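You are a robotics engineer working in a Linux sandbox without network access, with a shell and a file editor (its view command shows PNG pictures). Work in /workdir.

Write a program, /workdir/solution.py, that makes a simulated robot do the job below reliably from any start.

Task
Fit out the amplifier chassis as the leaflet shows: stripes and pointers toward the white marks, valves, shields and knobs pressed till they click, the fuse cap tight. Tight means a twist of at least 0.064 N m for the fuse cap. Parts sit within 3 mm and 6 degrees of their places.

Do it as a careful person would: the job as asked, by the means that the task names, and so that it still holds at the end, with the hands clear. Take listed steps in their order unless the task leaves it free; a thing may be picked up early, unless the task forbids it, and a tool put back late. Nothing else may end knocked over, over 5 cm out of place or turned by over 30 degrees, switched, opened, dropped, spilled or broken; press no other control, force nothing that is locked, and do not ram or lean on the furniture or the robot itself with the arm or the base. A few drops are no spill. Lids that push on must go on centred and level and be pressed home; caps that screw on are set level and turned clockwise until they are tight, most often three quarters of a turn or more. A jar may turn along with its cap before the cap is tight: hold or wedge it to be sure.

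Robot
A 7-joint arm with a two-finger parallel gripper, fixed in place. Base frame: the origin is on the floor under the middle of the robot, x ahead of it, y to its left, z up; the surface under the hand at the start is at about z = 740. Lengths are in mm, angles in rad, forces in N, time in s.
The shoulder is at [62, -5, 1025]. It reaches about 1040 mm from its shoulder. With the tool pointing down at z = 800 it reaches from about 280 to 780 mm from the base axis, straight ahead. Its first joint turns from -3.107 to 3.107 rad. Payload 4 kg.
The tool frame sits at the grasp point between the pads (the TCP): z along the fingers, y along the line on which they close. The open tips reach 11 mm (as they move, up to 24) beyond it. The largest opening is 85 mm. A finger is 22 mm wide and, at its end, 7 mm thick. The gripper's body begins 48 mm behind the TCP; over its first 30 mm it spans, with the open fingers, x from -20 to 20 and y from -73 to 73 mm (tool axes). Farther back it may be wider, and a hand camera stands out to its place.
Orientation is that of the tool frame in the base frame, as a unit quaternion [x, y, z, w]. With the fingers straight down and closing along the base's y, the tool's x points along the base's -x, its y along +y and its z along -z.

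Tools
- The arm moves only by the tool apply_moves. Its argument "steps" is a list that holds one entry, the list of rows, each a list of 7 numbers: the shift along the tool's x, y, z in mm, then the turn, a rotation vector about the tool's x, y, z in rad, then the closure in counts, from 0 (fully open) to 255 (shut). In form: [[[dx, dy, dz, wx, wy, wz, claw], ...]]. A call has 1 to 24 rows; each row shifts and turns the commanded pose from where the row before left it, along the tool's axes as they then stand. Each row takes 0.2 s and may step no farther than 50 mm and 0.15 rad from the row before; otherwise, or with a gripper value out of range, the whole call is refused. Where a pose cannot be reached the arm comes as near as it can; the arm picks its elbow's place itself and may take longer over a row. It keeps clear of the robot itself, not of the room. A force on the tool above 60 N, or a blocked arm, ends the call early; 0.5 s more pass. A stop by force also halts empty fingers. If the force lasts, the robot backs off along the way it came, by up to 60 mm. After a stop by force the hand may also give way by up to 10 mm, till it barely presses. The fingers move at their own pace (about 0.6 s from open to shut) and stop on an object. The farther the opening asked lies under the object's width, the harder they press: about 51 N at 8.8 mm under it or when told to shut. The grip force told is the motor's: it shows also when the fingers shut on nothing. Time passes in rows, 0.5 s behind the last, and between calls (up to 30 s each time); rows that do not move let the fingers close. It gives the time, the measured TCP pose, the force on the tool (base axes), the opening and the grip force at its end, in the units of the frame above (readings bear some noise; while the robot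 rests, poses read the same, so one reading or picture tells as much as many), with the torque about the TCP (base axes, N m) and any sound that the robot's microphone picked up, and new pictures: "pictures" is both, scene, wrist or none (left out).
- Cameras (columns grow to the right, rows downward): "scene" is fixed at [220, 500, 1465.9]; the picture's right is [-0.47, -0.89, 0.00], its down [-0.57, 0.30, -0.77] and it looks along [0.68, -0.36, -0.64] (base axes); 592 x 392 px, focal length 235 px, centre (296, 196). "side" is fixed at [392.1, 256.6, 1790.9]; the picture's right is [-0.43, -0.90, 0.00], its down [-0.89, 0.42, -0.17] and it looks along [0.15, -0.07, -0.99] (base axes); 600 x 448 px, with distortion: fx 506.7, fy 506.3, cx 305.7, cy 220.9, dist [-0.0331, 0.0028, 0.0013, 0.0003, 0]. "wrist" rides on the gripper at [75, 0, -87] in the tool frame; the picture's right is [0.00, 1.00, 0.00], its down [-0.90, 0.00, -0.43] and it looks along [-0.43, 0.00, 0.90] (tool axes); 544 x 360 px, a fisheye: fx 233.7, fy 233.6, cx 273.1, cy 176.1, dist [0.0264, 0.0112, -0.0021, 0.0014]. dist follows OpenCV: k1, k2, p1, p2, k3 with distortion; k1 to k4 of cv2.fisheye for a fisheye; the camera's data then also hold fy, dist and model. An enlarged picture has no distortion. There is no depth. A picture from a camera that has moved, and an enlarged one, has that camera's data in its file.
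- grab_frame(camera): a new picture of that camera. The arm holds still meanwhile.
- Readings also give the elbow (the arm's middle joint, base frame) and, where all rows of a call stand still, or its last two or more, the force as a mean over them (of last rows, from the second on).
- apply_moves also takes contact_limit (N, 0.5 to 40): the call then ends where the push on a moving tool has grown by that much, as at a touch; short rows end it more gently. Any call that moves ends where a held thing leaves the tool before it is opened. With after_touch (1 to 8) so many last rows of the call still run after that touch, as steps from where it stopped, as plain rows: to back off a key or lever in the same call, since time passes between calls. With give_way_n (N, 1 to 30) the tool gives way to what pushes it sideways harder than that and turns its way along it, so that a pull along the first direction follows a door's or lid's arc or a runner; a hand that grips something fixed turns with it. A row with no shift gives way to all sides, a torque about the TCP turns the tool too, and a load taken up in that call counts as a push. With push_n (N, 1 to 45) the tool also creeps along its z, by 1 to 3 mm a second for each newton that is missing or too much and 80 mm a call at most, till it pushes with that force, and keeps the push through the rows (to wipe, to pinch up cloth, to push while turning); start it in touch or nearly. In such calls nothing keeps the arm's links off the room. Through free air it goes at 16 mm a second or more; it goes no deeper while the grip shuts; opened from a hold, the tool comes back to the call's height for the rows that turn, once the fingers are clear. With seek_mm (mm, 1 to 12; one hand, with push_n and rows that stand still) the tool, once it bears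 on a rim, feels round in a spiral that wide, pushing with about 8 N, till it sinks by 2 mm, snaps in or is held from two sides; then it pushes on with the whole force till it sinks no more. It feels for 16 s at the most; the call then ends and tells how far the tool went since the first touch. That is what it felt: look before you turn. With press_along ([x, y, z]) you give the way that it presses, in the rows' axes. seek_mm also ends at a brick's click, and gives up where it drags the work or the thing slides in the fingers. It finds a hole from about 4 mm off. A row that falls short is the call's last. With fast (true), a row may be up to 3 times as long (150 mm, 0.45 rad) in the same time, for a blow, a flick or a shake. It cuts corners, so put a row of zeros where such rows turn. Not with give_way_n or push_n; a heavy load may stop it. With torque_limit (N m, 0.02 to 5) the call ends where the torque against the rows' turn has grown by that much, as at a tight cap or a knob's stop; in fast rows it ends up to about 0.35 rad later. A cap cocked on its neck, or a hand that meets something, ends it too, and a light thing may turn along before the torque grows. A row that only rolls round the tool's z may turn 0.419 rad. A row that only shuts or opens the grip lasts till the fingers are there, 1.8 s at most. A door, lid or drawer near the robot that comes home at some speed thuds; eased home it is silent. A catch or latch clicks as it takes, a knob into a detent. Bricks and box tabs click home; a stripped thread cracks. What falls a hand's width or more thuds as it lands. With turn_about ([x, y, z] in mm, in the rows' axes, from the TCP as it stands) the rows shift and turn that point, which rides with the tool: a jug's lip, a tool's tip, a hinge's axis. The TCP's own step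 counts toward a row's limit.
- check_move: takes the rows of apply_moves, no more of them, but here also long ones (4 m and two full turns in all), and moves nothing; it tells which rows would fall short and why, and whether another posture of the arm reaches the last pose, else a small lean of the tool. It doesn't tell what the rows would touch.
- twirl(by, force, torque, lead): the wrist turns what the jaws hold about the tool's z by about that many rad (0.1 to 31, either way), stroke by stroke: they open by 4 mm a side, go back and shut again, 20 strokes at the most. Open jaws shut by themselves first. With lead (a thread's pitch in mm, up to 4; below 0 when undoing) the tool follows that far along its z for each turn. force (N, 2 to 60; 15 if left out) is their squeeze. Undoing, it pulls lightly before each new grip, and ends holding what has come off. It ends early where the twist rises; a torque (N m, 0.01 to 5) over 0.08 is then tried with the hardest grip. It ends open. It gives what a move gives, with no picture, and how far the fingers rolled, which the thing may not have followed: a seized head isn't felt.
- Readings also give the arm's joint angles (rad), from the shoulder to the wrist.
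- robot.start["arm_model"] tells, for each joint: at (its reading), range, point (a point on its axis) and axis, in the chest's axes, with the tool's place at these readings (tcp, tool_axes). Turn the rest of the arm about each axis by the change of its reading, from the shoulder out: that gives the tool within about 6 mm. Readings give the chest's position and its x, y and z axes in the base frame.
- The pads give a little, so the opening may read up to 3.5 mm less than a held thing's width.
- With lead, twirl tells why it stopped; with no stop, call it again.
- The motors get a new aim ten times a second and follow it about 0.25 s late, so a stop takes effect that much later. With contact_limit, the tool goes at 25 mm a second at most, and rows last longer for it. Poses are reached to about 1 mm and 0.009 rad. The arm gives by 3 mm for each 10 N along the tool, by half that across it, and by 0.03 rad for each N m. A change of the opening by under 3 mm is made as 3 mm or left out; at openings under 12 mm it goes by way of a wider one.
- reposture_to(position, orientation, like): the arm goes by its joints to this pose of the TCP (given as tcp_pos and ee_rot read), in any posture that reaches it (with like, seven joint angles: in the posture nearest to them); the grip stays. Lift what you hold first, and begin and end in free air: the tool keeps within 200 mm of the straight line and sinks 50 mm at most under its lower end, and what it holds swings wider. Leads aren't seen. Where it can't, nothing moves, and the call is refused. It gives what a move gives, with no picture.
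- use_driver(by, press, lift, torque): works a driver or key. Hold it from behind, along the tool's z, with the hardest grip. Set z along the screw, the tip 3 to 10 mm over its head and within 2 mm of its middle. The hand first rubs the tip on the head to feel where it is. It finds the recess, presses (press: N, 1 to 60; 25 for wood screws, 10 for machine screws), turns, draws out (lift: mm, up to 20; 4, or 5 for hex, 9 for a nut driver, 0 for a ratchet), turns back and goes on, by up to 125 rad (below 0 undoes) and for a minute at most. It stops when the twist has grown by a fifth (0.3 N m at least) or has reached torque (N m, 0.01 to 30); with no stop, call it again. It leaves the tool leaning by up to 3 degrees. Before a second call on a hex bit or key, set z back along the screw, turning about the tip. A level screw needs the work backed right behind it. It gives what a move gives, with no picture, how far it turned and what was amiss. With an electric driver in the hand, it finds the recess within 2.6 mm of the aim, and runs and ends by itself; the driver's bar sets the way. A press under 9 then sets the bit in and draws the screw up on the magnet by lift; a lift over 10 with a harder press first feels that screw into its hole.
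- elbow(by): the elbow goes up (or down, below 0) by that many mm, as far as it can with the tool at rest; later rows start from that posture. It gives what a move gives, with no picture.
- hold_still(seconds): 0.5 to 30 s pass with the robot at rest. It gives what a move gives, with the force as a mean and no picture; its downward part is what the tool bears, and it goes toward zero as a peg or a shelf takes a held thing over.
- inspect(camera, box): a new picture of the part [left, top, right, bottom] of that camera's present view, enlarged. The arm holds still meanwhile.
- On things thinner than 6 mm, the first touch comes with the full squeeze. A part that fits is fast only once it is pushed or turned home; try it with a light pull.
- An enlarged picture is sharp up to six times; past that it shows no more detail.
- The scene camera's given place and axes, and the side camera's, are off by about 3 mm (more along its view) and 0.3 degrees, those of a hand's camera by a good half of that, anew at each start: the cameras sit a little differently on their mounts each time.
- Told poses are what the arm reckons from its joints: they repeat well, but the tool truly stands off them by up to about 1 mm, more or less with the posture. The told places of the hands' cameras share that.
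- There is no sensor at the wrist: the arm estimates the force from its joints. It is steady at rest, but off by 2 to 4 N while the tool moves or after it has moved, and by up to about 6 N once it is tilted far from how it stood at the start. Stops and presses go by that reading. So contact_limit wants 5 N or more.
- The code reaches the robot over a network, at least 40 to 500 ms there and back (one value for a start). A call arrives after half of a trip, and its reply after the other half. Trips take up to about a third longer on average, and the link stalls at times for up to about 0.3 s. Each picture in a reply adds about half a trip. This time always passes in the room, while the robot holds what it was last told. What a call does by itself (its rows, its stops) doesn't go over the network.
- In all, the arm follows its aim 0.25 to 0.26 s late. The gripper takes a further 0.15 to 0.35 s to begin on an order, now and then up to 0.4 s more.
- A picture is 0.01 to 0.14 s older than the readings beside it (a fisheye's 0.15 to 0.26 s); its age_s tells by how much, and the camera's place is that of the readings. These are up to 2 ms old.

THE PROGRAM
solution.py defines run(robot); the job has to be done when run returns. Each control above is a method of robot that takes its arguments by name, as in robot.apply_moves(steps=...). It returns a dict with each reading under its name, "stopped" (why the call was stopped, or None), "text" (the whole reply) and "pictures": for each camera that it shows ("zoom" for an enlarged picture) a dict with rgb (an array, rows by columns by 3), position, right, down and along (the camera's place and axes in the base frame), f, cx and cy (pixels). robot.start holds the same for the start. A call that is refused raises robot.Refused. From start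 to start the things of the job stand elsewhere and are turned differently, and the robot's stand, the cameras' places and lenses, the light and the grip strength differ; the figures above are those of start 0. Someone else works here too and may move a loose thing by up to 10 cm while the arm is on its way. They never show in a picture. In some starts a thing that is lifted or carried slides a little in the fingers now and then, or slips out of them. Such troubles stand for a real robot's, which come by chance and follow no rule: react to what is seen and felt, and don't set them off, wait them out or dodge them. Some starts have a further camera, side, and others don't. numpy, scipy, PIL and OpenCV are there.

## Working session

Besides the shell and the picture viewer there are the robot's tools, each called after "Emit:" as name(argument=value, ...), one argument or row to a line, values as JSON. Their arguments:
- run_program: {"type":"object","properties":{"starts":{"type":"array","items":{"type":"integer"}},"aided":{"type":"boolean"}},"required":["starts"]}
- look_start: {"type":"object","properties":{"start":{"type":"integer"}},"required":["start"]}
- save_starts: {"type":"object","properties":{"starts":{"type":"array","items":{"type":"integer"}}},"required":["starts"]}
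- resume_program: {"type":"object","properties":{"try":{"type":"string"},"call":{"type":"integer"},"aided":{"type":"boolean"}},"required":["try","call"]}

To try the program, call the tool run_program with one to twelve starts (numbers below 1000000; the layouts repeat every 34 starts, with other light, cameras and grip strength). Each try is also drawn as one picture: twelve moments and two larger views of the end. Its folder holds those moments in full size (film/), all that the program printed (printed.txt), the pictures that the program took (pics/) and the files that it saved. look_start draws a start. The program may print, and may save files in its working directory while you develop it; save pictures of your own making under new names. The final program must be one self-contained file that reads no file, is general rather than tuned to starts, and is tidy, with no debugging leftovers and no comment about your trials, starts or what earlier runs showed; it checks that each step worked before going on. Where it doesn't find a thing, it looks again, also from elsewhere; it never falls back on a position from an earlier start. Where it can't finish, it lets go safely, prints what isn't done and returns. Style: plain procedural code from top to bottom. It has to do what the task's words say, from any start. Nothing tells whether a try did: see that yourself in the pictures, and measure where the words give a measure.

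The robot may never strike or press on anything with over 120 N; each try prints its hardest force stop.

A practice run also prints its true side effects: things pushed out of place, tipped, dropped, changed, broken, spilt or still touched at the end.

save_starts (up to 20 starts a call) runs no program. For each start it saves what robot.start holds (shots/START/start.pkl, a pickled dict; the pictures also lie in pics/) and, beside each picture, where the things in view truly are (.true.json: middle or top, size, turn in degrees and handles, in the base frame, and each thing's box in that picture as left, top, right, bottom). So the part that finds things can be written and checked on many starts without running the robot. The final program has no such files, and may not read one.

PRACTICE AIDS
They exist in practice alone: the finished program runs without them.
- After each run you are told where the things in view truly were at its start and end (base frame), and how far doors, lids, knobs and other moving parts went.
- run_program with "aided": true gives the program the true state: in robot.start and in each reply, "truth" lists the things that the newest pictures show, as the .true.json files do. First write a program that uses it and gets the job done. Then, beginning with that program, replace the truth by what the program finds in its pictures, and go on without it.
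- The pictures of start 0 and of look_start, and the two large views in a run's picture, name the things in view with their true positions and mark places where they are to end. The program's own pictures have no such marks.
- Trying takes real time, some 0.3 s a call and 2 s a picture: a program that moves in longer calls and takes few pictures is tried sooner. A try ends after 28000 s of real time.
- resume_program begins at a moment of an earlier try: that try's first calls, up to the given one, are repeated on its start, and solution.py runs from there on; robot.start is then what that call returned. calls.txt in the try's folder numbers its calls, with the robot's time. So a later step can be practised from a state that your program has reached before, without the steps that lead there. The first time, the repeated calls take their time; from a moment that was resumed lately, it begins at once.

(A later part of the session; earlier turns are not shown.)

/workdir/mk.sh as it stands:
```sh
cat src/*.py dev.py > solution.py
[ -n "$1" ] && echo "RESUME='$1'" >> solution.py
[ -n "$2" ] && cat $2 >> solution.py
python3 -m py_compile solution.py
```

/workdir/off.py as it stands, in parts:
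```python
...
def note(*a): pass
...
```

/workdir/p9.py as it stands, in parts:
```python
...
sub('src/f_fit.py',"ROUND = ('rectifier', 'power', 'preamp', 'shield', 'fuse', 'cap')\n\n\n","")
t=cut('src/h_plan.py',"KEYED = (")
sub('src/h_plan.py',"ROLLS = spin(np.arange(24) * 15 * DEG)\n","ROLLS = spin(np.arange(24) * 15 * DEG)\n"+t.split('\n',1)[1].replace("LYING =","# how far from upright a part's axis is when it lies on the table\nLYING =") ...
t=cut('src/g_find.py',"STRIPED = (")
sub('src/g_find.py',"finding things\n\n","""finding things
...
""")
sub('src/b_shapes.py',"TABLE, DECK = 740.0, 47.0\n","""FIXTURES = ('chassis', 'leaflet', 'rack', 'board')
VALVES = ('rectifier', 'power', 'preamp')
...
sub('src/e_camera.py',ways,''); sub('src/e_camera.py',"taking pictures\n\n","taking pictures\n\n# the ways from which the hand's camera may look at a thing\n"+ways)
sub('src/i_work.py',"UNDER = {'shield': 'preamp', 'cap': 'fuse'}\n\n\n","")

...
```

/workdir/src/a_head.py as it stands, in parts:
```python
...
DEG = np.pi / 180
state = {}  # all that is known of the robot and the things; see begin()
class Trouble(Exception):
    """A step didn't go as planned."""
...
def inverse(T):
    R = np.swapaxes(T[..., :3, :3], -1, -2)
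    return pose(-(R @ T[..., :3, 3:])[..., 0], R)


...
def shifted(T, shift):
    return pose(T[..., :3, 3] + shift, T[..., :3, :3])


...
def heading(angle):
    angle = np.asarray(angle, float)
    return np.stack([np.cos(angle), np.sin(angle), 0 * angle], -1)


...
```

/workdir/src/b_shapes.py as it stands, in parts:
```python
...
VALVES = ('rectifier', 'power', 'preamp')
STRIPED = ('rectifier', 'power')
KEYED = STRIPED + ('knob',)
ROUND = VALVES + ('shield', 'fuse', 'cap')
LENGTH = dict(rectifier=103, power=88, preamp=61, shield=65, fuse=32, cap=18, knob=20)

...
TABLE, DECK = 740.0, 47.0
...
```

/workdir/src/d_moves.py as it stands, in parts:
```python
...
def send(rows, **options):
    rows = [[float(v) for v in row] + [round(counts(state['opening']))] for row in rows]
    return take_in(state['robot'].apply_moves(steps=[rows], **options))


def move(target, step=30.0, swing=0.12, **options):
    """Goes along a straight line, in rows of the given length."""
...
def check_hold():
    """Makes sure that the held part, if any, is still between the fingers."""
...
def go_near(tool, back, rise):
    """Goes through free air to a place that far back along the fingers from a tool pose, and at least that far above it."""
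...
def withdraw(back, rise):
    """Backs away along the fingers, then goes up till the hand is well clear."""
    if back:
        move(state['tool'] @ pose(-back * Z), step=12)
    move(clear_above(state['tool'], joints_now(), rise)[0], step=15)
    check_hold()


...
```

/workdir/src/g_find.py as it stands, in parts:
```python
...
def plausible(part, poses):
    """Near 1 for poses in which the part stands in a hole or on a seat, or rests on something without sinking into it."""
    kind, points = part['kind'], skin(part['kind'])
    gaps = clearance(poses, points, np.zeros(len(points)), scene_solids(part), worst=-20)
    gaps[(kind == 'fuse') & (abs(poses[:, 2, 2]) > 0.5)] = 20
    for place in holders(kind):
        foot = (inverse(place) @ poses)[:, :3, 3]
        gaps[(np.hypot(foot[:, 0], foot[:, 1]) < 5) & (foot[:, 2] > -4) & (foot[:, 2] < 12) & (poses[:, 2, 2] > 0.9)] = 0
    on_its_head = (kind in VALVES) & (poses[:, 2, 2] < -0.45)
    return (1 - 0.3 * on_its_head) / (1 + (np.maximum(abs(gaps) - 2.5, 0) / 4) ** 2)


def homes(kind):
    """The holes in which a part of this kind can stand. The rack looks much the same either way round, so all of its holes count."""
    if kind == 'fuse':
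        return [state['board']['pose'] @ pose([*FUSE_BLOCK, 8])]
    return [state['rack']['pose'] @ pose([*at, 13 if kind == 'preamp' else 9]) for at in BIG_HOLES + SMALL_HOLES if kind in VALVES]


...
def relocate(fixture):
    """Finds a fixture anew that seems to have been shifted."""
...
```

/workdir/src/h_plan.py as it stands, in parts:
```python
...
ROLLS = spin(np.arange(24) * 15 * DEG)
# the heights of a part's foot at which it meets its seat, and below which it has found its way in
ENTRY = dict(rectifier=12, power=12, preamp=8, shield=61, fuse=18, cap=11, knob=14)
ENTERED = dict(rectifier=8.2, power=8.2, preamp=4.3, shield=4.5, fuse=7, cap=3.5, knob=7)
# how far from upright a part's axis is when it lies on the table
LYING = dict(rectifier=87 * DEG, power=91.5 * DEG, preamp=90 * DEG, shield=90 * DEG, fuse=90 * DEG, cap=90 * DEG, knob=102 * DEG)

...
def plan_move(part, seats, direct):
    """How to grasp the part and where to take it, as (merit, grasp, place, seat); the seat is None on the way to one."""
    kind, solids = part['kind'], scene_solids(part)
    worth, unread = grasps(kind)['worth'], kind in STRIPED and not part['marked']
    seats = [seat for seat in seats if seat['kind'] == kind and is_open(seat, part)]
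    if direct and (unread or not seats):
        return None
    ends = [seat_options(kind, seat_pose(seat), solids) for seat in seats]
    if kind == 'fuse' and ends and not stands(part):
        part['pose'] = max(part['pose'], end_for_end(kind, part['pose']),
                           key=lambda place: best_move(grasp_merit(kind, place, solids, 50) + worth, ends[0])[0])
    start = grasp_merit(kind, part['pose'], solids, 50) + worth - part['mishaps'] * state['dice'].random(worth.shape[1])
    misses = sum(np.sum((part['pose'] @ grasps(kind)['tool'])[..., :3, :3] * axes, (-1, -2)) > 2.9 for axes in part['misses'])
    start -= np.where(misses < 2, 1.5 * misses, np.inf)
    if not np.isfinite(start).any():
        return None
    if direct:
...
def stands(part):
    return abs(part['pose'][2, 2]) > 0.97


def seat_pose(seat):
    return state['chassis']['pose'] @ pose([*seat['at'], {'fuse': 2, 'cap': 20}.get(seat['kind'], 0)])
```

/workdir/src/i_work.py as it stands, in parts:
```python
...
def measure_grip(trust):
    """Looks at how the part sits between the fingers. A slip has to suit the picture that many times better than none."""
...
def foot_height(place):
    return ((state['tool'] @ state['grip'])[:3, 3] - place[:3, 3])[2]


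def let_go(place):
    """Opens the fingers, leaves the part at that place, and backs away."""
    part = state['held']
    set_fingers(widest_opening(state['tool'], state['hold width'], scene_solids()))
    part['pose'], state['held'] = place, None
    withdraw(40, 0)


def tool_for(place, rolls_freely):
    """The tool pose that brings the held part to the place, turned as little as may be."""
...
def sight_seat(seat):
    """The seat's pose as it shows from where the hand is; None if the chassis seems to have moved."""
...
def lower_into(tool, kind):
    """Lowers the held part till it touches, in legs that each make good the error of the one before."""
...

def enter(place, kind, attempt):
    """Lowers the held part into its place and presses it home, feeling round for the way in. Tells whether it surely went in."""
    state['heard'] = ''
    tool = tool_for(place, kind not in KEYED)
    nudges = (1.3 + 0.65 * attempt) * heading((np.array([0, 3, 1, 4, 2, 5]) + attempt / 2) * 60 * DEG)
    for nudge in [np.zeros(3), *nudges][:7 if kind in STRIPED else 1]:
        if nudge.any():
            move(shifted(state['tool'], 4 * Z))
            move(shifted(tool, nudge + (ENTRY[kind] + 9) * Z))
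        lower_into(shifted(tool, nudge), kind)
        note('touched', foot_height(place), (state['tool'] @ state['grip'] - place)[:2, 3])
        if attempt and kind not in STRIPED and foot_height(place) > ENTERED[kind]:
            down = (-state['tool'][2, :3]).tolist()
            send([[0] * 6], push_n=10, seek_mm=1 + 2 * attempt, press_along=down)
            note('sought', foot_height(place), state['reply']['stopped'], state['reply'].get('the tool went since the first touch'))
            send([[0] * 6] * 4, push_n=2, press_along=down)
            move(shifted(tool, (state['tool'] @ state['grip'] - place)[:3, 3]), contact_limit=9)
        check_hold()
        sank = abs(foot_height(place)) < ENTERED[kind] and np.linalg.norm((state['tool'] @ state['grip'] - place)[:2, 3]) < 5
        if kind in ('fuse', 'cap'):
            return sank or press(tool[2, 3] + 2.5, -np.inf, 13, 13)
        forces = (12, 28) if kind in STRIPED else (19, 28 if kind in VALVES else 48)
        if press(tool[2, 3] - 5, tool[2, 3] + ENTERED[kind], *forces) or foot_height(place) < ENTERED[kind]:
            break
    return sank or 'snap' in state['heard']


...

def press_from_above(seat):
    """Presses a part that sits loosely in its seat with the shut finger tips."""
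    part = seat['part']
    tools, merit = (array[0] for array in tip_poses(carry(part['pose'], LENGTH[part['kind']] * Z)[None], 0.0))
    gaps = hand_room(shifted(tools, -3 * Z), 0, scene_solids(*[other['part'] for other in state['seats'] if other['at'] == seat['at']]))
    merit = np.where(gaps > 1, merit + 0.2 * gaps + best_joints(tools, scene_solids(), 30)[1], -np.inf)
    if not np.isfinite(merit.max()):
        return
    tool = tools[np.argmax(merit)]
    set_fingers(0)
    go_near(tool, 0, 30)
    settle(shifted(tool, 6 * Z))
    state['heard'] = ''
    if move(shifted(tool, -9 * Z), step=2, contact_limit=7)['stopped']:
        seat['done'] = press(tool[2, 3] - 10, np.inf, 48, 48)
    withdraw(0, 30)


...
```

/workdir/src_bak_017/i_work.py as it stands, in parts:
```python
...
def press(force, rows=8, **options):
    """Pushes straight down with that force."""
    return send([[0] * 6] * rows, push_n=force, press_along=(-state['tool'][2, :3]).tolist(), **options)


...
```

```bash
cd /workdir; cat ed.py; cat > p_037.py <<'EOF'
from ed import *
import re
def rep(f,a,b):
    s=open(f).read(); assert s.count(a)==1,(f,a,s.count(a)); open(f,'w').write(s.replace(a,b))
W='src/i_work.py'
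s=open(W).read()
i=s.index('def enter(place'); j=s.index('def press_from_above')
new='''def feel_into(tool, place, width):
    """Lets the held part feel round for the way into its place; then eases off and sets the hand straight."""
    down = (-state['tool'][2, :3]).tolist()
    send([[0] * 6], push_n=10, seek_mm=width, press_along=down)
    note('sought', foot_height(place), (state['tool'] @ state['grip'] - place)[:2, 3], state['reply']['stopped'], state['reply'].get('the tool went since the first touch'))
    send([[0] * 6] * 4, push_n=2, press_along=down)
    move(shifted(tool, (state['tool'] @ state['grip'] - place)[:3, 3]), contact_limit=9)
    note('eased', foot_height(place), (state['tool'] @ state['grip'] - place)[:2, 3], state['reply']['ft_force'])


def enter(place, kind, attempt):
    """Lowers the held part into its place and presses it home, feeling round for the way in. Tells whether it surely went in."""
    state['heard'] = ''
    tool = tool_for(place, kind not in KEYED)
    nudges = (1.3 + 0.65 * attempt) * heading((np.array([0, 3, 1, 4, 2, 5]) + attempt / 2) * 60 * DEG)
    for nudge in [np.zeros(3), *nudges][:7 if kind in STRIPED else 1]:
        if nudge.any():
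            move(shifted(state['tool'], 4 * Z))
            move(shifted(tool, nudge + (ENTRY[kind] + 9) * Z))
        lower_into(shifted(tool, nudge), kind)
        note('touched', foot_height(place), (state['tool'] @ state['grip'] - place)[:2, 3])
        on_rim = kind == 'cap' or foot_height(place) > ENTERED[kind]  # a cap stands almost as low on the rim as on its seat
        if on_rim and kind not in STRIPED and (attempt or kind in UNPRESSED):
            feel_into(tool, place, max(4, 1 + 2 * attempt))
        check_hold()
        sank = abs(foot_height(place)) < STEADY[kind] and np.linalg.norm((state['tool'] @ state['grip'] - place)[:2, 3]) < 5
        if kind in UNPRESSED:
            break
        forces = (12, 40) if kind in STRIPED else (19, 28 if kind in VALVES else 48)
        if press(tool[2, 3] - 5, tool[2, 3] + ENTERED[kind], *forces) or foot_height(place) < ENTERED[kind]:
            break
    return sank or 'snap' in state['heard']


def install(seat, place):
    """Takes the held part to its seat and leaves it there, pressed home if the grip allows."""
    part, kind, hold = state['held'], seat['kind'], inverse(seat_pose(seat)) @ place
    for attempt in range(3):
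        if not attempt or place is None:
            go_near(seat_pose(seat) @ hold @ inverse(state['grip']), 0, ENTRY[kind] + 20)
        measure_grip(1.15 if attempt and kind not in UNPRESSED else 1.4)
        if kind in STRIPED and not part['marked']:
            raise Trouble('the stripe of the %s valve is out of sight' % kind)
        place = sight_seat(seat)
        if place is None:
            relocate(state['chassis'])
            continue
        inside = enter(place, kind, attempt)
        if not inside and kind not in UNPRESSED:
            part['marked'] = False
            measure_grip(1.15)
            off = inverse(place) @ state['tool'] @ state['grip']
            highest = STEADY[kind] if attempt < 2 else ENTERED[kind]
            inside = -8 < off[2, 3] < highest and np.hypot(off[0, 3], off[1, 3]) < 2.8 and off[2, 2] > 0.99
        note('height', inside, state['heard'], inverse(place) @ state['tool'] @ state['grip'])
        if inside:
            let_go(place)
            part['seat'], seat['part'], seat['done'] = seat, part, 'snap' in state['heard']
            return
        withdraw(0, ENTRY[kind] + 15)
    raise Trouble('the %s would not go into its seat' % kind)


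'''
open(W,'w').write(s[:i]+new+s[j:])
rep('src/b_shapes.py',"KEYED = STRIPED + ('knob',)\n","KEYED = STRIPED + ('knob',)\nUNPRESSED = ('fuse', 'cap')\n")
rep('src/h_plan.py',"""# the heights of a part's foot at which it meets its seat, and below which it has found its way in
""","""# the heights of a part's foot at which it meets its seat, below which it has found its way in, and below which it stands by itself
""")
rep('src/h_plan.py',"""fuse=7, cap=3.5, knob=7)
""","""fuse=7, cap=3.5, knob=7)
STEADY = dict(ENTERED, rectifier=4.5, power=4.5)
""")
rep('src/h_plan.py',"if kind == 'fuse' and ends and not stands(part):","if kind == 'fuse' and ends:")
rep('src/g_find.py',"""    gaps[(kind == 'fuse') & (abs(poses[:, 2, 2]) > 0.5)] = 20
""","""    if kind == 'fuse':
        on_end = (abs(poses[:, 2, 2]) > 0.99) & (poses[:, 2, 3] < state['table'] + DECK - 3)
        gaps[(abs(poses[:, 2, 2]) > 0.5) & ~on_end] = 20
""")
EOF
python3 p_037.py; diff -r src src_bak_030 | head -120; cat off.py; ls runs | tail -20; ls runs/033_start292 runs/033_start292/pics | head -40
```

```text
def sub(p,a,b,n=1):
    p='/workdir/'+p; s=open(p).read(); assert s.count(a)>=1,(p,a); open(p,'w').write(s.replace(a,b) if n==0 else s.replace(a,b,n))
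def between(p,a,b,new):
    """replace from the start of a up to (not including) b"""
    p='/workdir/'+p; s=open(p).read(); i=s.index(a); j=s.index(b,i+1) if b else len(s); open(p,'w').write(s[:i]+new+s[j:])
def fn(p,name,new):
    """replace a whole top-level function"""
    import re
    p='/workdir/'+p; s=open(p).read(); i=s.index('def %s('%name); m=re.search(r'\n\n\n(?=\S)',s[i:]); j=i+m.start() if m else len(s)-1
    open(p,'w').write(s[:i]+new.strip('\n')+s[j:] if new.strip() else s[:i]+s[j+3:])
diff -r src/b_shapes.py src_bak_030/b_shapes.py
18d17
< UNPRESSED = ('fuse', 'cap')
diff -r src/g_find.py src_bak_030/g_find.py
88,90c88
<     if kind == 'fuse':
<         on_end = (abs(poses[:, 2, 2]) > 0.99) & (poses[:, 2, 3] < state['table'] + DECK - 3)
<         gaps[(abs(poses[:, 2, 2]) > 0.5) & ~on_end] = 20
---
>     gaps[(kind == 'fuse') & (abs(poses[:, 2, 2]) > 0.5)] = 20
diff -r src/h_plan.py src_bak_030/h_plan.py
18c18
< # the heights of a part's foot at which it meets its seat, below which it has found its way in, and below which it stands by itself
---
> # the heights of a part's foot at which it meets its seat, and below which it has found its way in
21d20
< STEADY = dict(ENTERED, rectifier=4.5, power=4.5)
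162c161
<     if kind == 'fuse' and ends:
---
>     if kind == 'fuse' and ends and not stands(part):
diff -r src/i_work.py src_bak_030/i_work.py
157,166d156
< def feel_into(tool, place, width):
<     """Lets the held part feel round for the way into its place; then eases off and sets the hand straight."""
<     down = (-state['tool'][2, :3]).tolist()
<     send([[0] * 6], push_n=10, seek_mm=width, press_along=down)
<     note('sought', foot_height(place), (state['tool'] @ state['grip'] - place)[:2, 3], state['reply']['stopped'], state['reply'].get('the tool went since the first touch'))
<     send([[0] * 6] * 4, push_n=2, press_along=down)
<     move(shifted(tool, (state['tool'] @ state['grip'] - place)[:3, 3]), contact_limit=9)
<     note('eased', foot_height(place), (state['tool'] @ state['grip'] - place)[:2, 3], state['reply']['ft_force'])
< 
< 
178,180c168,173
<         on_rim = kind == 'cap' or foot_height(place) > ENTERED[kind]  # a cap stands almost as low on the rim as on its seat
<         if on_rim and kind not in STRIPED and (attempt or kind in UNPRESSED):
<             feel_into(tool, place, max(4, 1 + 2 * attempt))
---
>         if attempt and kind not in STRIPED and foot_height(place) > ENTERED[kind]:
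>             down = (-state['tool'][2, :3]).tolist()
>             send([[0] * 6], push_n=10, seek_mm=1 + 2 * attempt, press_along=down)
>             note('sought', foot_height(place), state['reply']['stopped'], state['reply'].get('the tool went since the first touch'))
>             send([[0] * 6] * 4, push_n=2, press_along=down)
>             move(shifted(tool, (state['tool'] @ state['grip'] - place)[:3, 3]), contact_limit=9)
182,185c175,178
<         sank = abs(foot_height(place)) < STEADY[kind] and np.linalg.norm((state['tool'] @ state['grip'] - place)[:2, 3]) < 5
<         if kind in UNPRESSED:
<             break
<         forces = (12, 40) if kind in STRIPED else (19, 28 if kind in VALVES else 48)
---
>         sank = abs(foot_height(place)) < ENTERED[kind] and np.linalg.norm((state['tool'] @ state['grip'] - place)[:2, 3]) < 5
>         if kind in ('fuse', 'cap'):
>             return sank or press(tool[2, 3] + 2.5, -np.inf, 13, 13)
>         forces = (12, 28) if kind in STRIPED else (19, 28 if kind in VALVES else 48)
197c190
<         measure_grip(1.15 if attempt and kind not in UNPRESSED else 1.4)
---
>         measure_grip(1.15 if attempt else 1.4)
205c198
<         if not inside and kind not in UNPRESSED:
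---
>         if not inside:
207c200
<             measure_grip(1.15)
---
>             measure_grip(1.15 if kind not in ('fuse', 'cap') else 1.6)
209,210c202
<             highest = STEADY[kind] if attempt < 2 else ENTERED[kind]
<             inside = -8 < off[2, 3] < highest and np.hypot(off[0, 3], off[1, 3]) < 2.8 and off[2, 2] > 0.99
---
>             inside = -8 < off[2, 3] < ENTERED[kind] and np.hypot(off[0, 3], off[1, 3]) < 2.8 and off[2, 2] > 0.99
# offline access to the program's functions
import glob,pickle,time,sys
for f in sorted(glob.glob('/workdir/src/*.py')): exec(compile(open(f).read(),f,'exec'))
from ds import load,sheet
np.set_printoptions(precision=2,suppress=True,linewidth=170)
state.update(hand_fix=np.zeros(3),aspects={},grasps={},grey=np.array([.08,-.2,4.7]),eye_fix=np.eye(4),table=740.,things=[],held=None,shoulder=np.array([62,-5,1025.]))
def overlay(view,items,box=None,gain=True):
    im=view['rgb']; im=np.ascontiguousarray((255*np.clip(im/np.percentile(im,99.5),0,1)**.8).astype(np.uint8))
    for kind,T in items:
        local,a=aspect_in(view,kind,T[None]); e=aspects(kind)[0][a[0]]
        px,sh=in_view(view,carry(local[0],e[:,:3]))
        for p,s in zip(px,sh):
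            if abs(p).max()<5000: cv2.circle(im,tuple(int(round(v*8)) for v in p),10,(0,255,255) if s else (255,0,255),-1,cv2.LINE_AA,3)
    return im
def views_of(L,pred):
    state['eye']=L['eye']
    return [make_view(p,w) for t,p,w in L['shots'] if t and pred(t)]
def truth_things(L):
    th={}
    for (k,c),t in L['truth'].items():
        c=np.array(c); R=spin(t['yaw']*DEG)
        if k=='chassis': th[k]=dict(kind=k,pose=pose([c[0],c[1],786],R))
        elif k in('rack','board'): th[k]=dict(kind=k,pose=pose([c[0],c[1],740],R))
        elif k=='leaflet': th[k]=dict(kind=k,pose=pose(np.array([c[0],c[1],740])-96*R[:,1],R))
    return th
import json
def start_views(s,cams=('scene',)):
    S=pickle.load(open('/workdir/shots/%d/start.pkl'%s,'rb')); V=[]
    for c in cams:
        p=S['pictures'][c]; rgb=p['rgb']
        if c=='side':
            K=np.array([[p['f'],0,p['cx']],[0,p['fy'],p['cy']],[0,0,1]]); rgb=cv2.undistort(rgb,K,np.array(p['dist']))
        V.append(dict(camera=camera_pose(p),f=p['f'],centre=np.array([p['cx'],p['cy']]),rgb=rgb.astype(np.float32),tool=pose([0,0,-999]),width=85))
    T={}
    for f in glob.glob('/workdir/shots/%d/pics/*.true.json'%s):
        d=json.load(open(f)); d=d if isinstance(d,list) else d.get('things',d)
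        for t in d:
            if t['name'] in KINDS: T[(KINDS[t['name']],tuple(t['centre']))]=t
    return V,dict(truth=T)
KINDS={'amplifier chassis':'chassis','power valve':'power','rectifier valve':'rectifier','preamp valve':'preamp','valve shield':'shield','pointer knob':'knob','fuse cap':'cap','cartridge fuse':'fuse','shield board':'board','valve rack':'rack','amplifier leaflet':'leaflet'}
from PIL import Image
def note(*a): pass
ONLY=None
state['eye']=pose([75,0,-87],np.array([[0,1,0],[-.9,0,-.43],[-.43,0,.9]]).T/np.array([1,.9974,.9974]))
def resume(d,c):
    state.update(pickle.load(open(glob.glob('/workdir/runs/%s/cp%03d.pkl'%(d,c))[0],'rb'))); [p.setdefault('misses',[]) for p in state['parts']]
def run_views(d,lo=0,hi=99):
    V=[]; w=json.load(open(d+'/pics/000_wrist.json'))
    state['eye']=pose([75,0,-87],np.array([[0,1,0],[-.9,0,-.43],[-.43,0,.9]]).T/np.array([1,.9974,.9974]))
    for f in sorted(glob.glob(d+'/pics/*zoom.json'))[lo:hi]:
        p=json.load(open(f)); p['rgb']=np.array(Image.open(f[:-4]+'png').convert('RGB')); V.append(make_view(p,85))
    return V
def noted(d,n):
    r=pickle.load(open(glob.glob('/workdir/runs/%s/n%03d.pkl'%(d,n))[0],'rb')); state['grey']=r['grey']
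    for v in r['views']: v['rgb']=v['rgb'].astype(np.float32); v['depth']=v['depth'].astype(np.float32)
    return r
def call_views(d,calls,width=85):
    d=glob.glob('/workdir/runs/'+d)[0]; V=[]
    for c in calls:
        f='%s/pics/%03d_zoom.'%(d,c+1); p=json.load(open(f+'json')); p['rgb']=np.array(Image.open(f+'png').convert('RGB')); V.append(make_view(p,width))
    return V
def show(V,items,out='tmp/v.png',cols=4,size=400):
    T=[cv2.resize(overlay(v,items),(size,size),interpolation=cv2.INTER_AREA)[:,:,::-1] for v in V]
    while len(T)%cols: T.append(T[0]*0)
    cv2.imwrite(out,np.vstack([np.hstack(T[i:i+cols]) for i in range(0,len(T),cols)]))
def near_cp(d,c):
    cs=[int(f.split('cp')[-1][:-4]) for f in glob.glob('/workdir/runs/%s/cp*.pkl'%d)]; resume(d,max([x for x in cs if x<=c] or [min(cs)]))
def project(view, points):
    local = (points - view['camera'][:3, 3]) @ view['camera'][:3, :3]
    return local[..., :2] / np.maximum(local[..., 2:], 1) * view['f'] + view['centre']


031_start278
031_start279
031_start280
031_start281
031_start282
031_start283
031_start284
031_start285
032_start0
033_start286
033_start287
033_start288
033_start289
033_start290
033_start291
033_start292
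033_start293
034_start290
035_start287
036_start287
runs/033_start292:
calls.txt
film
film.png
pics
printed.txt
solution.py

runs/033_start292/pics:
000_scene.json
000_scene.png
000_side.json
000_side.png
000_wrist.json
000_wrist.png
004_zoom.json
004_zoom.png
006_zoom.json
006_zoom.png
009_zoom.json
009_zoom.png
011_zoom.json
011_zoom.png
014_zoom.json
014_zoom.png
015_zoom.json
015_zoom.png
016_zoom.json
016_zoom.png
019_zoom.json
019_zoom.png
021_zoom.json
021_zoom.png
024_zoom.json
024_zoom.png
025_zoom.json
025_zoom.png
026_zoom.json
026_zoom.png
031_zoom.json
```

```bash
cd /workdir; echo "CAP=1800; REAL=4000; ONLY=('fuse','cap')" > x3.py; sh mk.sh "" x3.py; tail -3 solution.py
```

```text
    print('open:',' '.join(s['kind'] for s in state['seats'] if not s['done']),'t%.0f'%state['reply']['time_s'])
RESUME=None; CAP=3600; REAL=5400; PROFILE=False; ONLY=None
CAP=1800; REAL=4000; ONLY=('fuse','cap')
```

Emit:
run_program(
  starts=[287,292,245,257,263,176,171,282],
)

```text
start 287: the program ran to its end; ended at 464 s after 186 calls; force stops 0; side effects: none; picture: runs/037_start287/film.png
truly, at the start (base frame, mm): amplifier chassis middle [648.0, 67.0, 789.0], turned -170.0 degrees; power valve middle [710.0, 342.0, 793.0], turned -93.0 degrees; power valve middle [707.0, 270.0, 755.0], turned 26.0 degrees; rectifier valve middle [778.0, 339.0, 800.0], turned -93.0 degrees; preamp valve middle [758.0, 263.0, 750.0], turned -16.0 degrees; valve shield middle [654.0, -175.0, 761.0], turned 31.0 degrees; preamp valve middle [645.0, 412.0, 783.0], turned -93.0 degrees; valve shield middle [516.0, -182.0, 754.0], turned -13.0 degrees; preamp valve middle [655.0, 276.0, 750.0], turned -40.0 degrees; valve shield middle [670.0, -118.0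, 761.0], turned 36.0 degrees; pointer knob middle [812.0, -168.0, 758.0], turned -39.0 degrees; pointer knob middle [680.0, -253.0, 753.0], turned 177.0 degrees; fuse cap middle [727.0, -216.0, 757.0], turned -43.0 degrees
truly, at the end (base frame, mm): amplifier chassis middle [648.0, 67.0, 789.0], turned -170.0 degrees; power valve middle [710.0, 342.0, 793.0], turned -93.0 degrees; power valve middle [707.0, 270.0, 755.0], turned 26.0 degrees; rectifier valve middle [778.0, 339.0, 800.0], turned -93.0 degrees; preamp valve middle [758.0, 263.0, 750.0], turned -16.0 degrees; valve shield middle [654.0, -175.0, 762.0], turned 69.0 degrees; preamp valve middle [645.0, 412.0, 783.0], turned -93.0 degrees; valve shield middle [516.0, -182.0, 754.0], turned -13.0 degrees; preamp valve middle [655.0, 276.0, 750.0], turned -40.0 degrees; valve shield middle [670.0, -118.0, 762.0], turned -57.0 degrees; pointer knob middle [812.0, -168.0, 758.0], turned -39.0 degrees; pointer knob middle [680.0, -253.0, 753.0], turned 177.0 degrees; fuse cap middle [501.0, 77.0, 813.0], turned -16.0 degrees; shield board middle [709.0, -177.0, 749.0], turned -92.0 degrees; valve rack middle [712.0, 375.0, 750.0], turned -93.0 degrees
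open: rectifier power power preamp preamp preamp shield shield shield knob knob t464

start 292: the program ran to its end; ended at 427 s after 170 calls; force stops 0; side effects: none; picture: runs/037_start292/film.png
truly, at the start (base frame, mm): amplifier chassis middle [592.0, 202.0, 789.0], turned -104.0 degrees; cartridge fuse middle [530.0, -52.0, 764.0], turned -90.0 degrees; power valve middle [610.0, 442.0, 793.0], turned -90.0 degrees; power valve middle [678.0, 508.0, 793.0], turned -90.0 degrees; rectifier valve middle [678.0, 442.0, 800.0], turned -90.0 degrees; preamp valve middle [610.0, 508.0, 783.0], turned -90.0 degrees; valve shield middle [708.0, -10.0, 759.0], turned 90.0 degrees; preamp valve middle [542.0, 508.0, 783.0], turned -90.0 degrees; valve shield middle [391.0, -28.0, 754.0], turned 159.0 degrees; preamp valve middle [542.0, 442.0, 783.0], turned -90.0 degrees; valve shield middle [510.0, -135.0, 761.0], turned 172.0 degrees; pointer knob middle [573.0, -49.0, 758.0], turned -161.0 degrees; pointer knob middle [577.0, -120.0, 758.0], turned -60.0 degrees; fuse cap middle [644.0, -49.0, 757.0], turned 0.0 degrees
truly, at the end (base frame, mm): amplifier chassis middle [592.0, 202.0, 789.0], turned -104.0 degrees; cartridge fuse middle [524.0, 72.0, 802.0], turned -104.0 degrees; power valve middle [610.0, 442.0, 793.0], turned -90.0 degrees; power valve middle [678.0, 508.0, 793.0], turned -90.0 degrees; rectifier valve middle [678.0, 442.0, 800.0], turned -90.0 degrees; preamp valve middle [610.0, 508.0, 783.0], turned -90.0 degrees; valve shield middle [708.0, -9.0, 759.0], turned 90.0 degrees; preamp valve middle [542.0, 508.0, 783.0], turned -90.0 degrees; valve shield middle [391.0, -28.0, 754.0], turned 159.0 degrees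; preamp valve middle [542.0, 442.0, 783.0], turned -90.0 degrees; valve shield middle [510.0, -135.0, 761.0], turned -180.0 degrees; pointer knob middle [573.0, -49.0, 758.0], turned -161.0 degrees; pointer knob middle [577.0, -120.0, 758.0], turned -60.0 degrees; fuse cap middle [524.0, 72.0, 813.0], turned 71.0 degrees; shield board middle [610.0, -85.0, 749.0], turned -90.0 degrees; amplifier leaflet middle [870.0, 237.0, 873.0], turned -91.0 degrees
open: rectifier power power preamp preamp preamp shield shield shield knob knob t427

start 245: the program ran to its end; ended at 445 s after 174 calls; force stops 0; side effects: none; picture: runs/037_start245/film.png
truly, at the start (base frame, mm): amplifier chassis middle [573.0, 67.0, 789.0], turned -88.0 degrees; power valve middle [618.0, 281.0, 755.0], turned 114.0 degrees; power valve middle [678.0, 408.0, 793.0], turned -90.0 degrees; rectifier valve middle [678.0, 342.0, 800.0], turned -90.0 degrees; preamp valve middle [565.0, 294.0, 750.0], turned -173.0 degrees; valve shield middle [660.0, -164.0, 761.0], turned -61.0 degrees; preamp valve middle [542.0, 408.0, 783.0], turned -90.0 degrees; valve shield middle [833.0, -301.0, 754.0], turned -19.0 degrees; preamp valve middle [542.0, 342.0, 783.0], turned -90.0 degrees; valve shield middle [537.0, -264.0, 759.0], turned -90.0 degrees; pointer knob middle [584.0, -140.0, 758.0], turned -129.0 degrees; pointer knob middle [567.0, -201.0, 758.0], turned 68.0 degrees; fuse cap middle [522.0, -194.0, 757.0], turned -28.0 degrees; shield board middle [610.0, -185.0, 749.0], turned -90.0 degrees
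truly, at the end (base frame, mm): amplifier chassis middle [573.0, 67.0, 789.0], turned -88.0 degrees; power valve middle [618.0, 281.0, 755.0], turned 114.0 degrees; power valve middle [678.0, 408.0, 793.0], turned -90.0 degrees; rectifier valve middle [678.0, 342.0, 800.0], turned -90.0 degrees; preamp valve middle [565.0, 294.0, 750.0], turned -173.0 degrees; valve shield middle [660.0, -164.0, 761.0], turned -56.0 degrees; preamp valve middle [542.0, 408.0, 783.0], turned -90.0 degrees; valve shield middle [833.0, -301.0, 754.0], turned -19.0 degrees; preamp valve middle [542.0, 342.0, 783.0], turned -90.0 degrees; valve shield middle [537.0, -264.0, 759.0], turned -90.0 degrees; pointer knob middle [584.0, -140.0, 758.0], turned -129.0 degrees; pointer knob middle [567.0, -201.0, 758.0], turned 68.0 degrees; fuse cap middle [542.0, -77.0, 813.0], turned -66.0 degrees; shield board middle [610.0, -185.0, 749.0], turned -90.0 degrees; amplifier leaflet middle [831.0, 131.0, 873.0], turned -91.0 degrees
open: rectifier power power preamp preamp preamp shield shield shield knob knob t445

start 257: the program ran to its end; ended at 465 s after 176 calls; force stops 0; side effects: none; picture: runs/037_start257/film.png
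truly, at the start (base frame, mm): amplifier chassis middle [601.0, -10.0, 789.0], turned -90.0 degrees; cartridge fuse middle [530.0, -252.0, 764.0], turned -90.0 degrees; power valve middle [610.0, 242.0, 793.0], turned -90.0 degrees; power valve middle [678.0, 308.0, 793.0], turned -90.0 degrees; rectifier valve middle [678.0, 242.0, 800.0], turned -90.0 degrees; preamp valve middle [610.0, 308.0, 783.0], turned -90.0 degrees; valve shield middle [693.0, -230.0, 761.0], turned 75.0 degrees; preamp valve middle [542.0, 308.0, 783.0], turned -90.0 degrees; valve shield middle [758.0, -233.0, 754.0], turned -125.0 degrees; preamp valve middle [606.0, 197.0, 750.0], turned -82.0 degrees; valve shield middle [624.0, -299.0, 761.0], turned -124.0 degrees; pointer knob middle [639.0, -198.0, 748.0], turned -99.0 degrees; pointer knob middle [480.0, -328.0, 750.0], turned -42.0 degrees; fuse cap middle [682.0, -340.0, 757.0], turned 30.0 degrees; valve rack middle [610.0, 275.0, 750.0], turned -90.0 degrees
truly, at the end (base frame, mm): amplifier chassis middle [602.0, -10.0, 789.0], turned -90.0 degrees; power valve middle [610.0, 242.0, 793.0], turned -90.0 degrees; power valve middle [678.0, 308.0, 793.0], turned -90.0 degrees; rectifier valve middle [678.0, 242.0, 800.0], turned -90.0 degrees; preamp valve middle [610.0, 308.0, 783.0], turned -90.0 degrees; valve shield middle [693.0, -230.0, 761.0], turned 90.0 degrees; preamp valve middle [542.0, 308.0, 783.0], turned -90.0 degrees; valve shield middle [758.0, -233.0, 754.0], turned -125.0 degrees; preamp valve middle [606.0, 197.0, 750.0], turned -82.0 degrees; valve shield middle [623.0, -299.0, 762.0], turned 143.0 degrees; pointer knob middle [639.0, -198.0, 748.0], turned -99.0 degrees; pointer knob middle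 [480.0, -328.0, 750.0], turned -42.0 degrees; fuse cap middle [567.0, -153.0, 813.0], turned 36.0 degrees; shield board middle [610.0, -285.0, 749.0], turned -90.0 degrees; amplifier leaflet middle [863.0, -7.0, 873.0], turned -92.0 degrees; valve rack middle [610.0, 275.0, 750.0], turned -90.0 degrees
open: rectifier power power preamp preamp preamp shield shield shield knob knob t464

start 263: the program ran to its end; ended at 441 s after 186 calls; force stops 0; side effects: none; picture: runs/037_start263/film.png
truly, at the start (base frame, mm): amplifier chassis middle [507.0, -451.0, 789.0], turned -133.0 degrees; power valve middle [673.0, -260.0, 793.0], turned -135.0 degrees; power valve middle [768.0, -262.0, 793.0], turned -135.0 degrees; rectifier valve middle [721.0, -308.0, 800.0], turned -135.0 degrees; preamp valve middle [603.0, -264.0, 750.0], turned -36.0 degrees; valve shield middle [289.0, -671.0, 761.0], turned -49.0 degrees; preamp valve middle [672.0, -165.0, 783.0], turned -135.0 degrees; valve shield middle [353.0, -728.0, 761.0], turned 37.0 degrees; preamp valve middle [625.0, -212.0, 783.0], turned -135.0 degrees; valve shield middle [306.0, -571.0, 761.0], turned 33.0 degrees; pointer knob middle [349.0, -646.0, 758.0], turned -37.0 degrees; pointer knob middle [253.0, -634.0, 758.0], turned -105.0 degrees; fuse cap middle [154.0, -602.0, 749.0], turned 94.0 degrees; shield board middle [301.0, -633.0, 749.0], turned -135.0 degrees
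truly, at the end (base frame, mm): amplifier chassis middle [507.0, -451.0, 789.0], turned -133.0 degrees; power valve middle [673.0, -260.0, 793.0], turned -135.0 degrees; power valve middle [768.0, -262.0, 793.0], turned -135.0 degrees; rectifier valve middle [721.0, -308.0, 800.0], turned -135.0 degrees; preamp valve middle [603.0, -264.0, 750.0], turned -36.0 degrees; valve shield middle [289.0, -671.0, 762.0], turned -127.0 degrees; preamp valve middle [672.0, -165.0, 783.0], turned -135.0 degrees; valve shield middle [353.0, -727.0, 762.0], turned 140.0 degrees; preamp valve middle [625.0, -212.0, 783.0], turned -135.0 degrees; valve shield middle [306.0, -570.0, 762.0], turned 45.0 degrees; pointer knob middle [349.0, -645.0, 758.0], turned -37.0 degrees; pointer knob middle [253.0, -634.0, 758.0], turned -105.0 degrees; fuse cap middle [384.0, -531.0, 813.0], turned -168.0 degrees; shield board middle [300.0, -633.0, 749.0], turned -135.0 degrees; amplifier leaflet middle [686.0, -601.0, 873.0], turned -140.0 degrees; valve rack middle [697.0, -237.0, 750.0], turned -135.0 degrees
open: rectifier power power preamp preamp preamp shield shield shield knob knob t441

start 176: the program ran to its end; ended at 419 s after 172 calls; force stops 0; side effects: none; picture: runs/037_start176/film.png
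truly, at the start (base frame, mm): amplifier chassis middle [557.0, 187.0, 789.0], turned 128.0 degrees; power valve middle [610.0, 442.0, 793.0], turned -90.0 degrees; power valve middle [678.0, 508.0, 793.0], turned -90.0 degrees; rectifier valve middle [678.0, 442.0, 800.0], turned -90.0 degrees; preamp valve middle [610.0, 508.0, 783.0], turned -90.0 degrees; valve shield middle [726.0, -240.0, 754.0], turned 100.0 degrees; preamp valve middle [542.0, 508.0, 783.0], turned -90.0 degrees; valve shield middle [484.0, -70.0, 759.0], turned -180.0 degrees; preamp valve middle [542.0, 442.0, 783.0], turned -90.0 degrees; valve shield middle [707.0, -103.0, 761.0], turned -99.0 degrees; pointer knob middle [640.0, -183.0, 748.0], turned -71.0 degrees; pointer knob middle [600.0, -94.0, 758.0], turned 81.0 degrees; fuse cap middle [589.0, -35.0, 757.0], turned 29.0 degrees; shield board middle [610.0, -85.0, 749.0], turned -90.0 degrees
truly, at the end (base frame, mm): amplifier chassis middle [557.0, 187.0, 789.0], turned 128.0 degrees; power valve middle [610.0, 442.0, 793.0], turned -90.0 degrees; power valve middle [678.0, 508.0, 793.0], turned -90.0 degrees; rectifier valve middle [678.0, 442.0, 800.0], turned -90.0 degrees; preamp valve middle [610.0, 508.0, 783.0], turned -90.0 degrees; valve shield middle [726.0, -240.0, 754.0], turned 100.0 degrees; preamp valve middle [542.0, 508.0, 783.0], turned -90.0 degrees; valve shield middle [484.0, -70.0, 759.0], turned -180.0 degrees; preamp valve middle [542.0, 442.0, 783.0], turned -90.0 degrees; valve shield middle [707.0, -103.0, 761.0], turned -97.0 degrees; pointer knob middle [640.0, -183.0, 748.0], turned -71.0 degrees; pointer knob middle [600.0, -94.0, 758.0], turned 81.0 degrees; fuse cap middle [496.0, 321.0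, 813.0], turned -58.0 degrees; valve rack middle [610.0, 475.0, 750.0], turned -90.0 degrees; amplifier leaflet middle [861.0, 223.0, 873.0], turned -94.0 degrees; t-shirt middle [598.0, 705.0, 751.0], its own corners (two of the hem, then the upper outer ends) [[755.0, 750.0, 749.0], [755.0, 658.0, 750.0], [653.0, 605.0, 750.0], [653.0, 806.0, 750.0]], the middle of its top edge [781.0, 705.0, 742.0], 29% lying open
open: rectifier power power preamp preamp preamp shield shield shield knob knob t419

start 171: the program ran to its end; ended at 461 s after 195 calls; force stops 0; side effects: none; picture: runs/037_start171/film.png
truly, at the start (base frame, mm): amplifier chassis middle [551.0, 190.0, 789.0], turned 139.0 degrees; power valve middle [653.0, 348.0, 755.0], turned 178.0 degrees; power valve middle [678.0, 508.0, 793.0], turned -90.0 degrees; rectifier valve middle [678.0, 442.0, 800.0], turned -90.0 degrees; preamp valve middle [610.0, 508.0, 783.0], turned -90.0 degrees; valve shield middle [750.0, 6.0, 753.0], turned 51.0 degrees; preamp valve middle [542.0, 508.0, 783.0], turned -90.0 degrees; valve shield middle [676.0, -142.0, 761.0], turned -91.0 degrees; preamp valve middle [532.0, 373.0, 751.0], turned -93.0 degrees; valve shield middle [667.0, -72.0, 761.0], turned 66.0 degrees; pointer knob middle [523.0, -118.0, 758.0], turned 103.0 degrees; pointer knob middle [602.0, -165.0, 753.0], turned -78.0 degrees; fuse cap middle [463.0, -49.0, 749.0], turned 90.0 degrees; shield board middle [610.0, -85.0, 749.0], turned -90.0 degrees
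truly, at the end (base frame, mm): amplifier chassis middle [551.0, 190.0, 789.0], turned 139.0 degrees; power valve middle [653.0, 348.0, 755.0], turned 178.0 degrees; power valve middle [678.0, 508.0, 793.0], turned -90.0 degrees; rectifier valve middle [678.0, 442.0, 800.0], turned -90.0 degrees; preamp valve middle [610.0, 508.0, 783.0], turned -90.0 degrees; valve shield middle [750.0, 6.0, 753.0], turned 51.0 degrees; preamp valve middle [542.0, 508.0, 783.0], turned -90.0 degrees; valve shield middle [676.0, -142.0, 761.0], turned -90.0 degrees; preamp valve middle [532.0, 373.0, 751.0], turned -93.0 degrees; valve shield middle [667.0, -72.0, 762.0], turned 0.0 degrees; pointer knob middle [523.0, -118.0, 758.0], turned 103.0 degrees; pointer knob middle [602.0, -165.0, 753.0], turned -78.0 degrees; fuse cap middle [466.0, 310.0, 813.0], turned -139.0 degrees; valve rack middle [610.0, 475.0, 750.0], turned -90.0 degrees; amplifier leaflet middle [850.0, 230.0, 873.0], turned -90.0 degrees; t-shirt middle [598.0, 705.0, 751.0], its own corners (two of the hem, then the upper outer ends) [[755.0, 750.0, 749.0], [755.0, 658.0, 750.0], [653.0, 605.0, 750.0], [653.0, 806.0, 750.0]], the middle of its top edge [781.0, 705.0, 742.0], 29% lying open
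open: rectifier power power preamp preamp preamp shield shield shield knob knob t461

start 282: the program ran to its end; ended at 593 s after 289 calls; force stops 0; side effects: none; picture: runs/037_start282/film.png
truly, at the start (base frame, mm): amplifier chassis middle [509.0, -487.0, 789.0], turned -23.0 degrees; power valve middle [317.0, -588.0, 793.0], turned 45.0 degrees; power valve middle [222.0, -587.0, 793.0], turned 45.0 degrees; rectifier valve middle [269.0, -540.0, 800.0], turned 45.0 degrees; preamp valve middle [270.0, -635.0, 783.0], turned 45.0 degrees; valve shield middle [662.0, -118.0, 761.0], turned 130.0 degrees; preamp valve middle [318.0, -683.0, 783.0], turned 45.0 degrees; valve shield middle [678.0, -169.0, 761.0], turned 115.0 degrees; preamp valve middle [365.0, -636.0, 783.0], turned 45.0 degrees; valve shield middle [771.0, -384.0, 754.0], turned 94.0 degrees; pointer knob middle [662.0, -295.0, 754.0], turned -42.0 degrees; pointer knob middle [731.0, -262.0, 758.0], turned -133.0 degrees; fuse cap middle [802.0, -288.0, 749.0], turned -137.0 degrees; shield board middle [689.0, -216.0, 749.0], turned 45.0 degrees; amplifier leaflet middle [280.0, -271.0, 873.0], turned 45.0 degrees
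truly, at the end (base frame, mm): amplifier chassis middle [509.0, -487.0, 789.0], turned -23.0 degrees; power valve middle [317.0, -588.0, 793.0], turned 45.0 degrees; power valve middle [222.0, -587.0, 793.0], turned 45.0 degrees; rectifier valve middle [269.0, -540.0, 800.0], turned 45.0 degrees; preamp valve middle [270.0, -635.0, 783.0], turned 45.0 degrees; valve shield middle [662.0, -118.0, 761.0], turned 130.0 degrees; preamp valve middle [318.0, -683.0, 783.0], turned 45.0 degrees; valve shield middle [678.0, -169.0, 761.0], turned 115.0 degrees; preamp valve middle [365.0, -636.0, 783.0], turned 45.0 degrees; valve shield middle [771.0, -384.0, 754.0], turned 94.0 degrees; pointer knob middle [662.0, -295.0, 754.0], turned -42.0 degrees; pointer knob middle [731.0, -262.0, 758.0], turned -133.0 degrees; fuse cap middle [628.0, -574.0, 813.0], turned -51.0 degrees; valve rack middle [293.0, -612.0, 750.0], turned 45.0 degrees; shield board middle [689.0, -216.0, 749.0], turned 45.0 degrees
open: rectifier power power preamp preamp preamp shield shield shield knob knob t593
```

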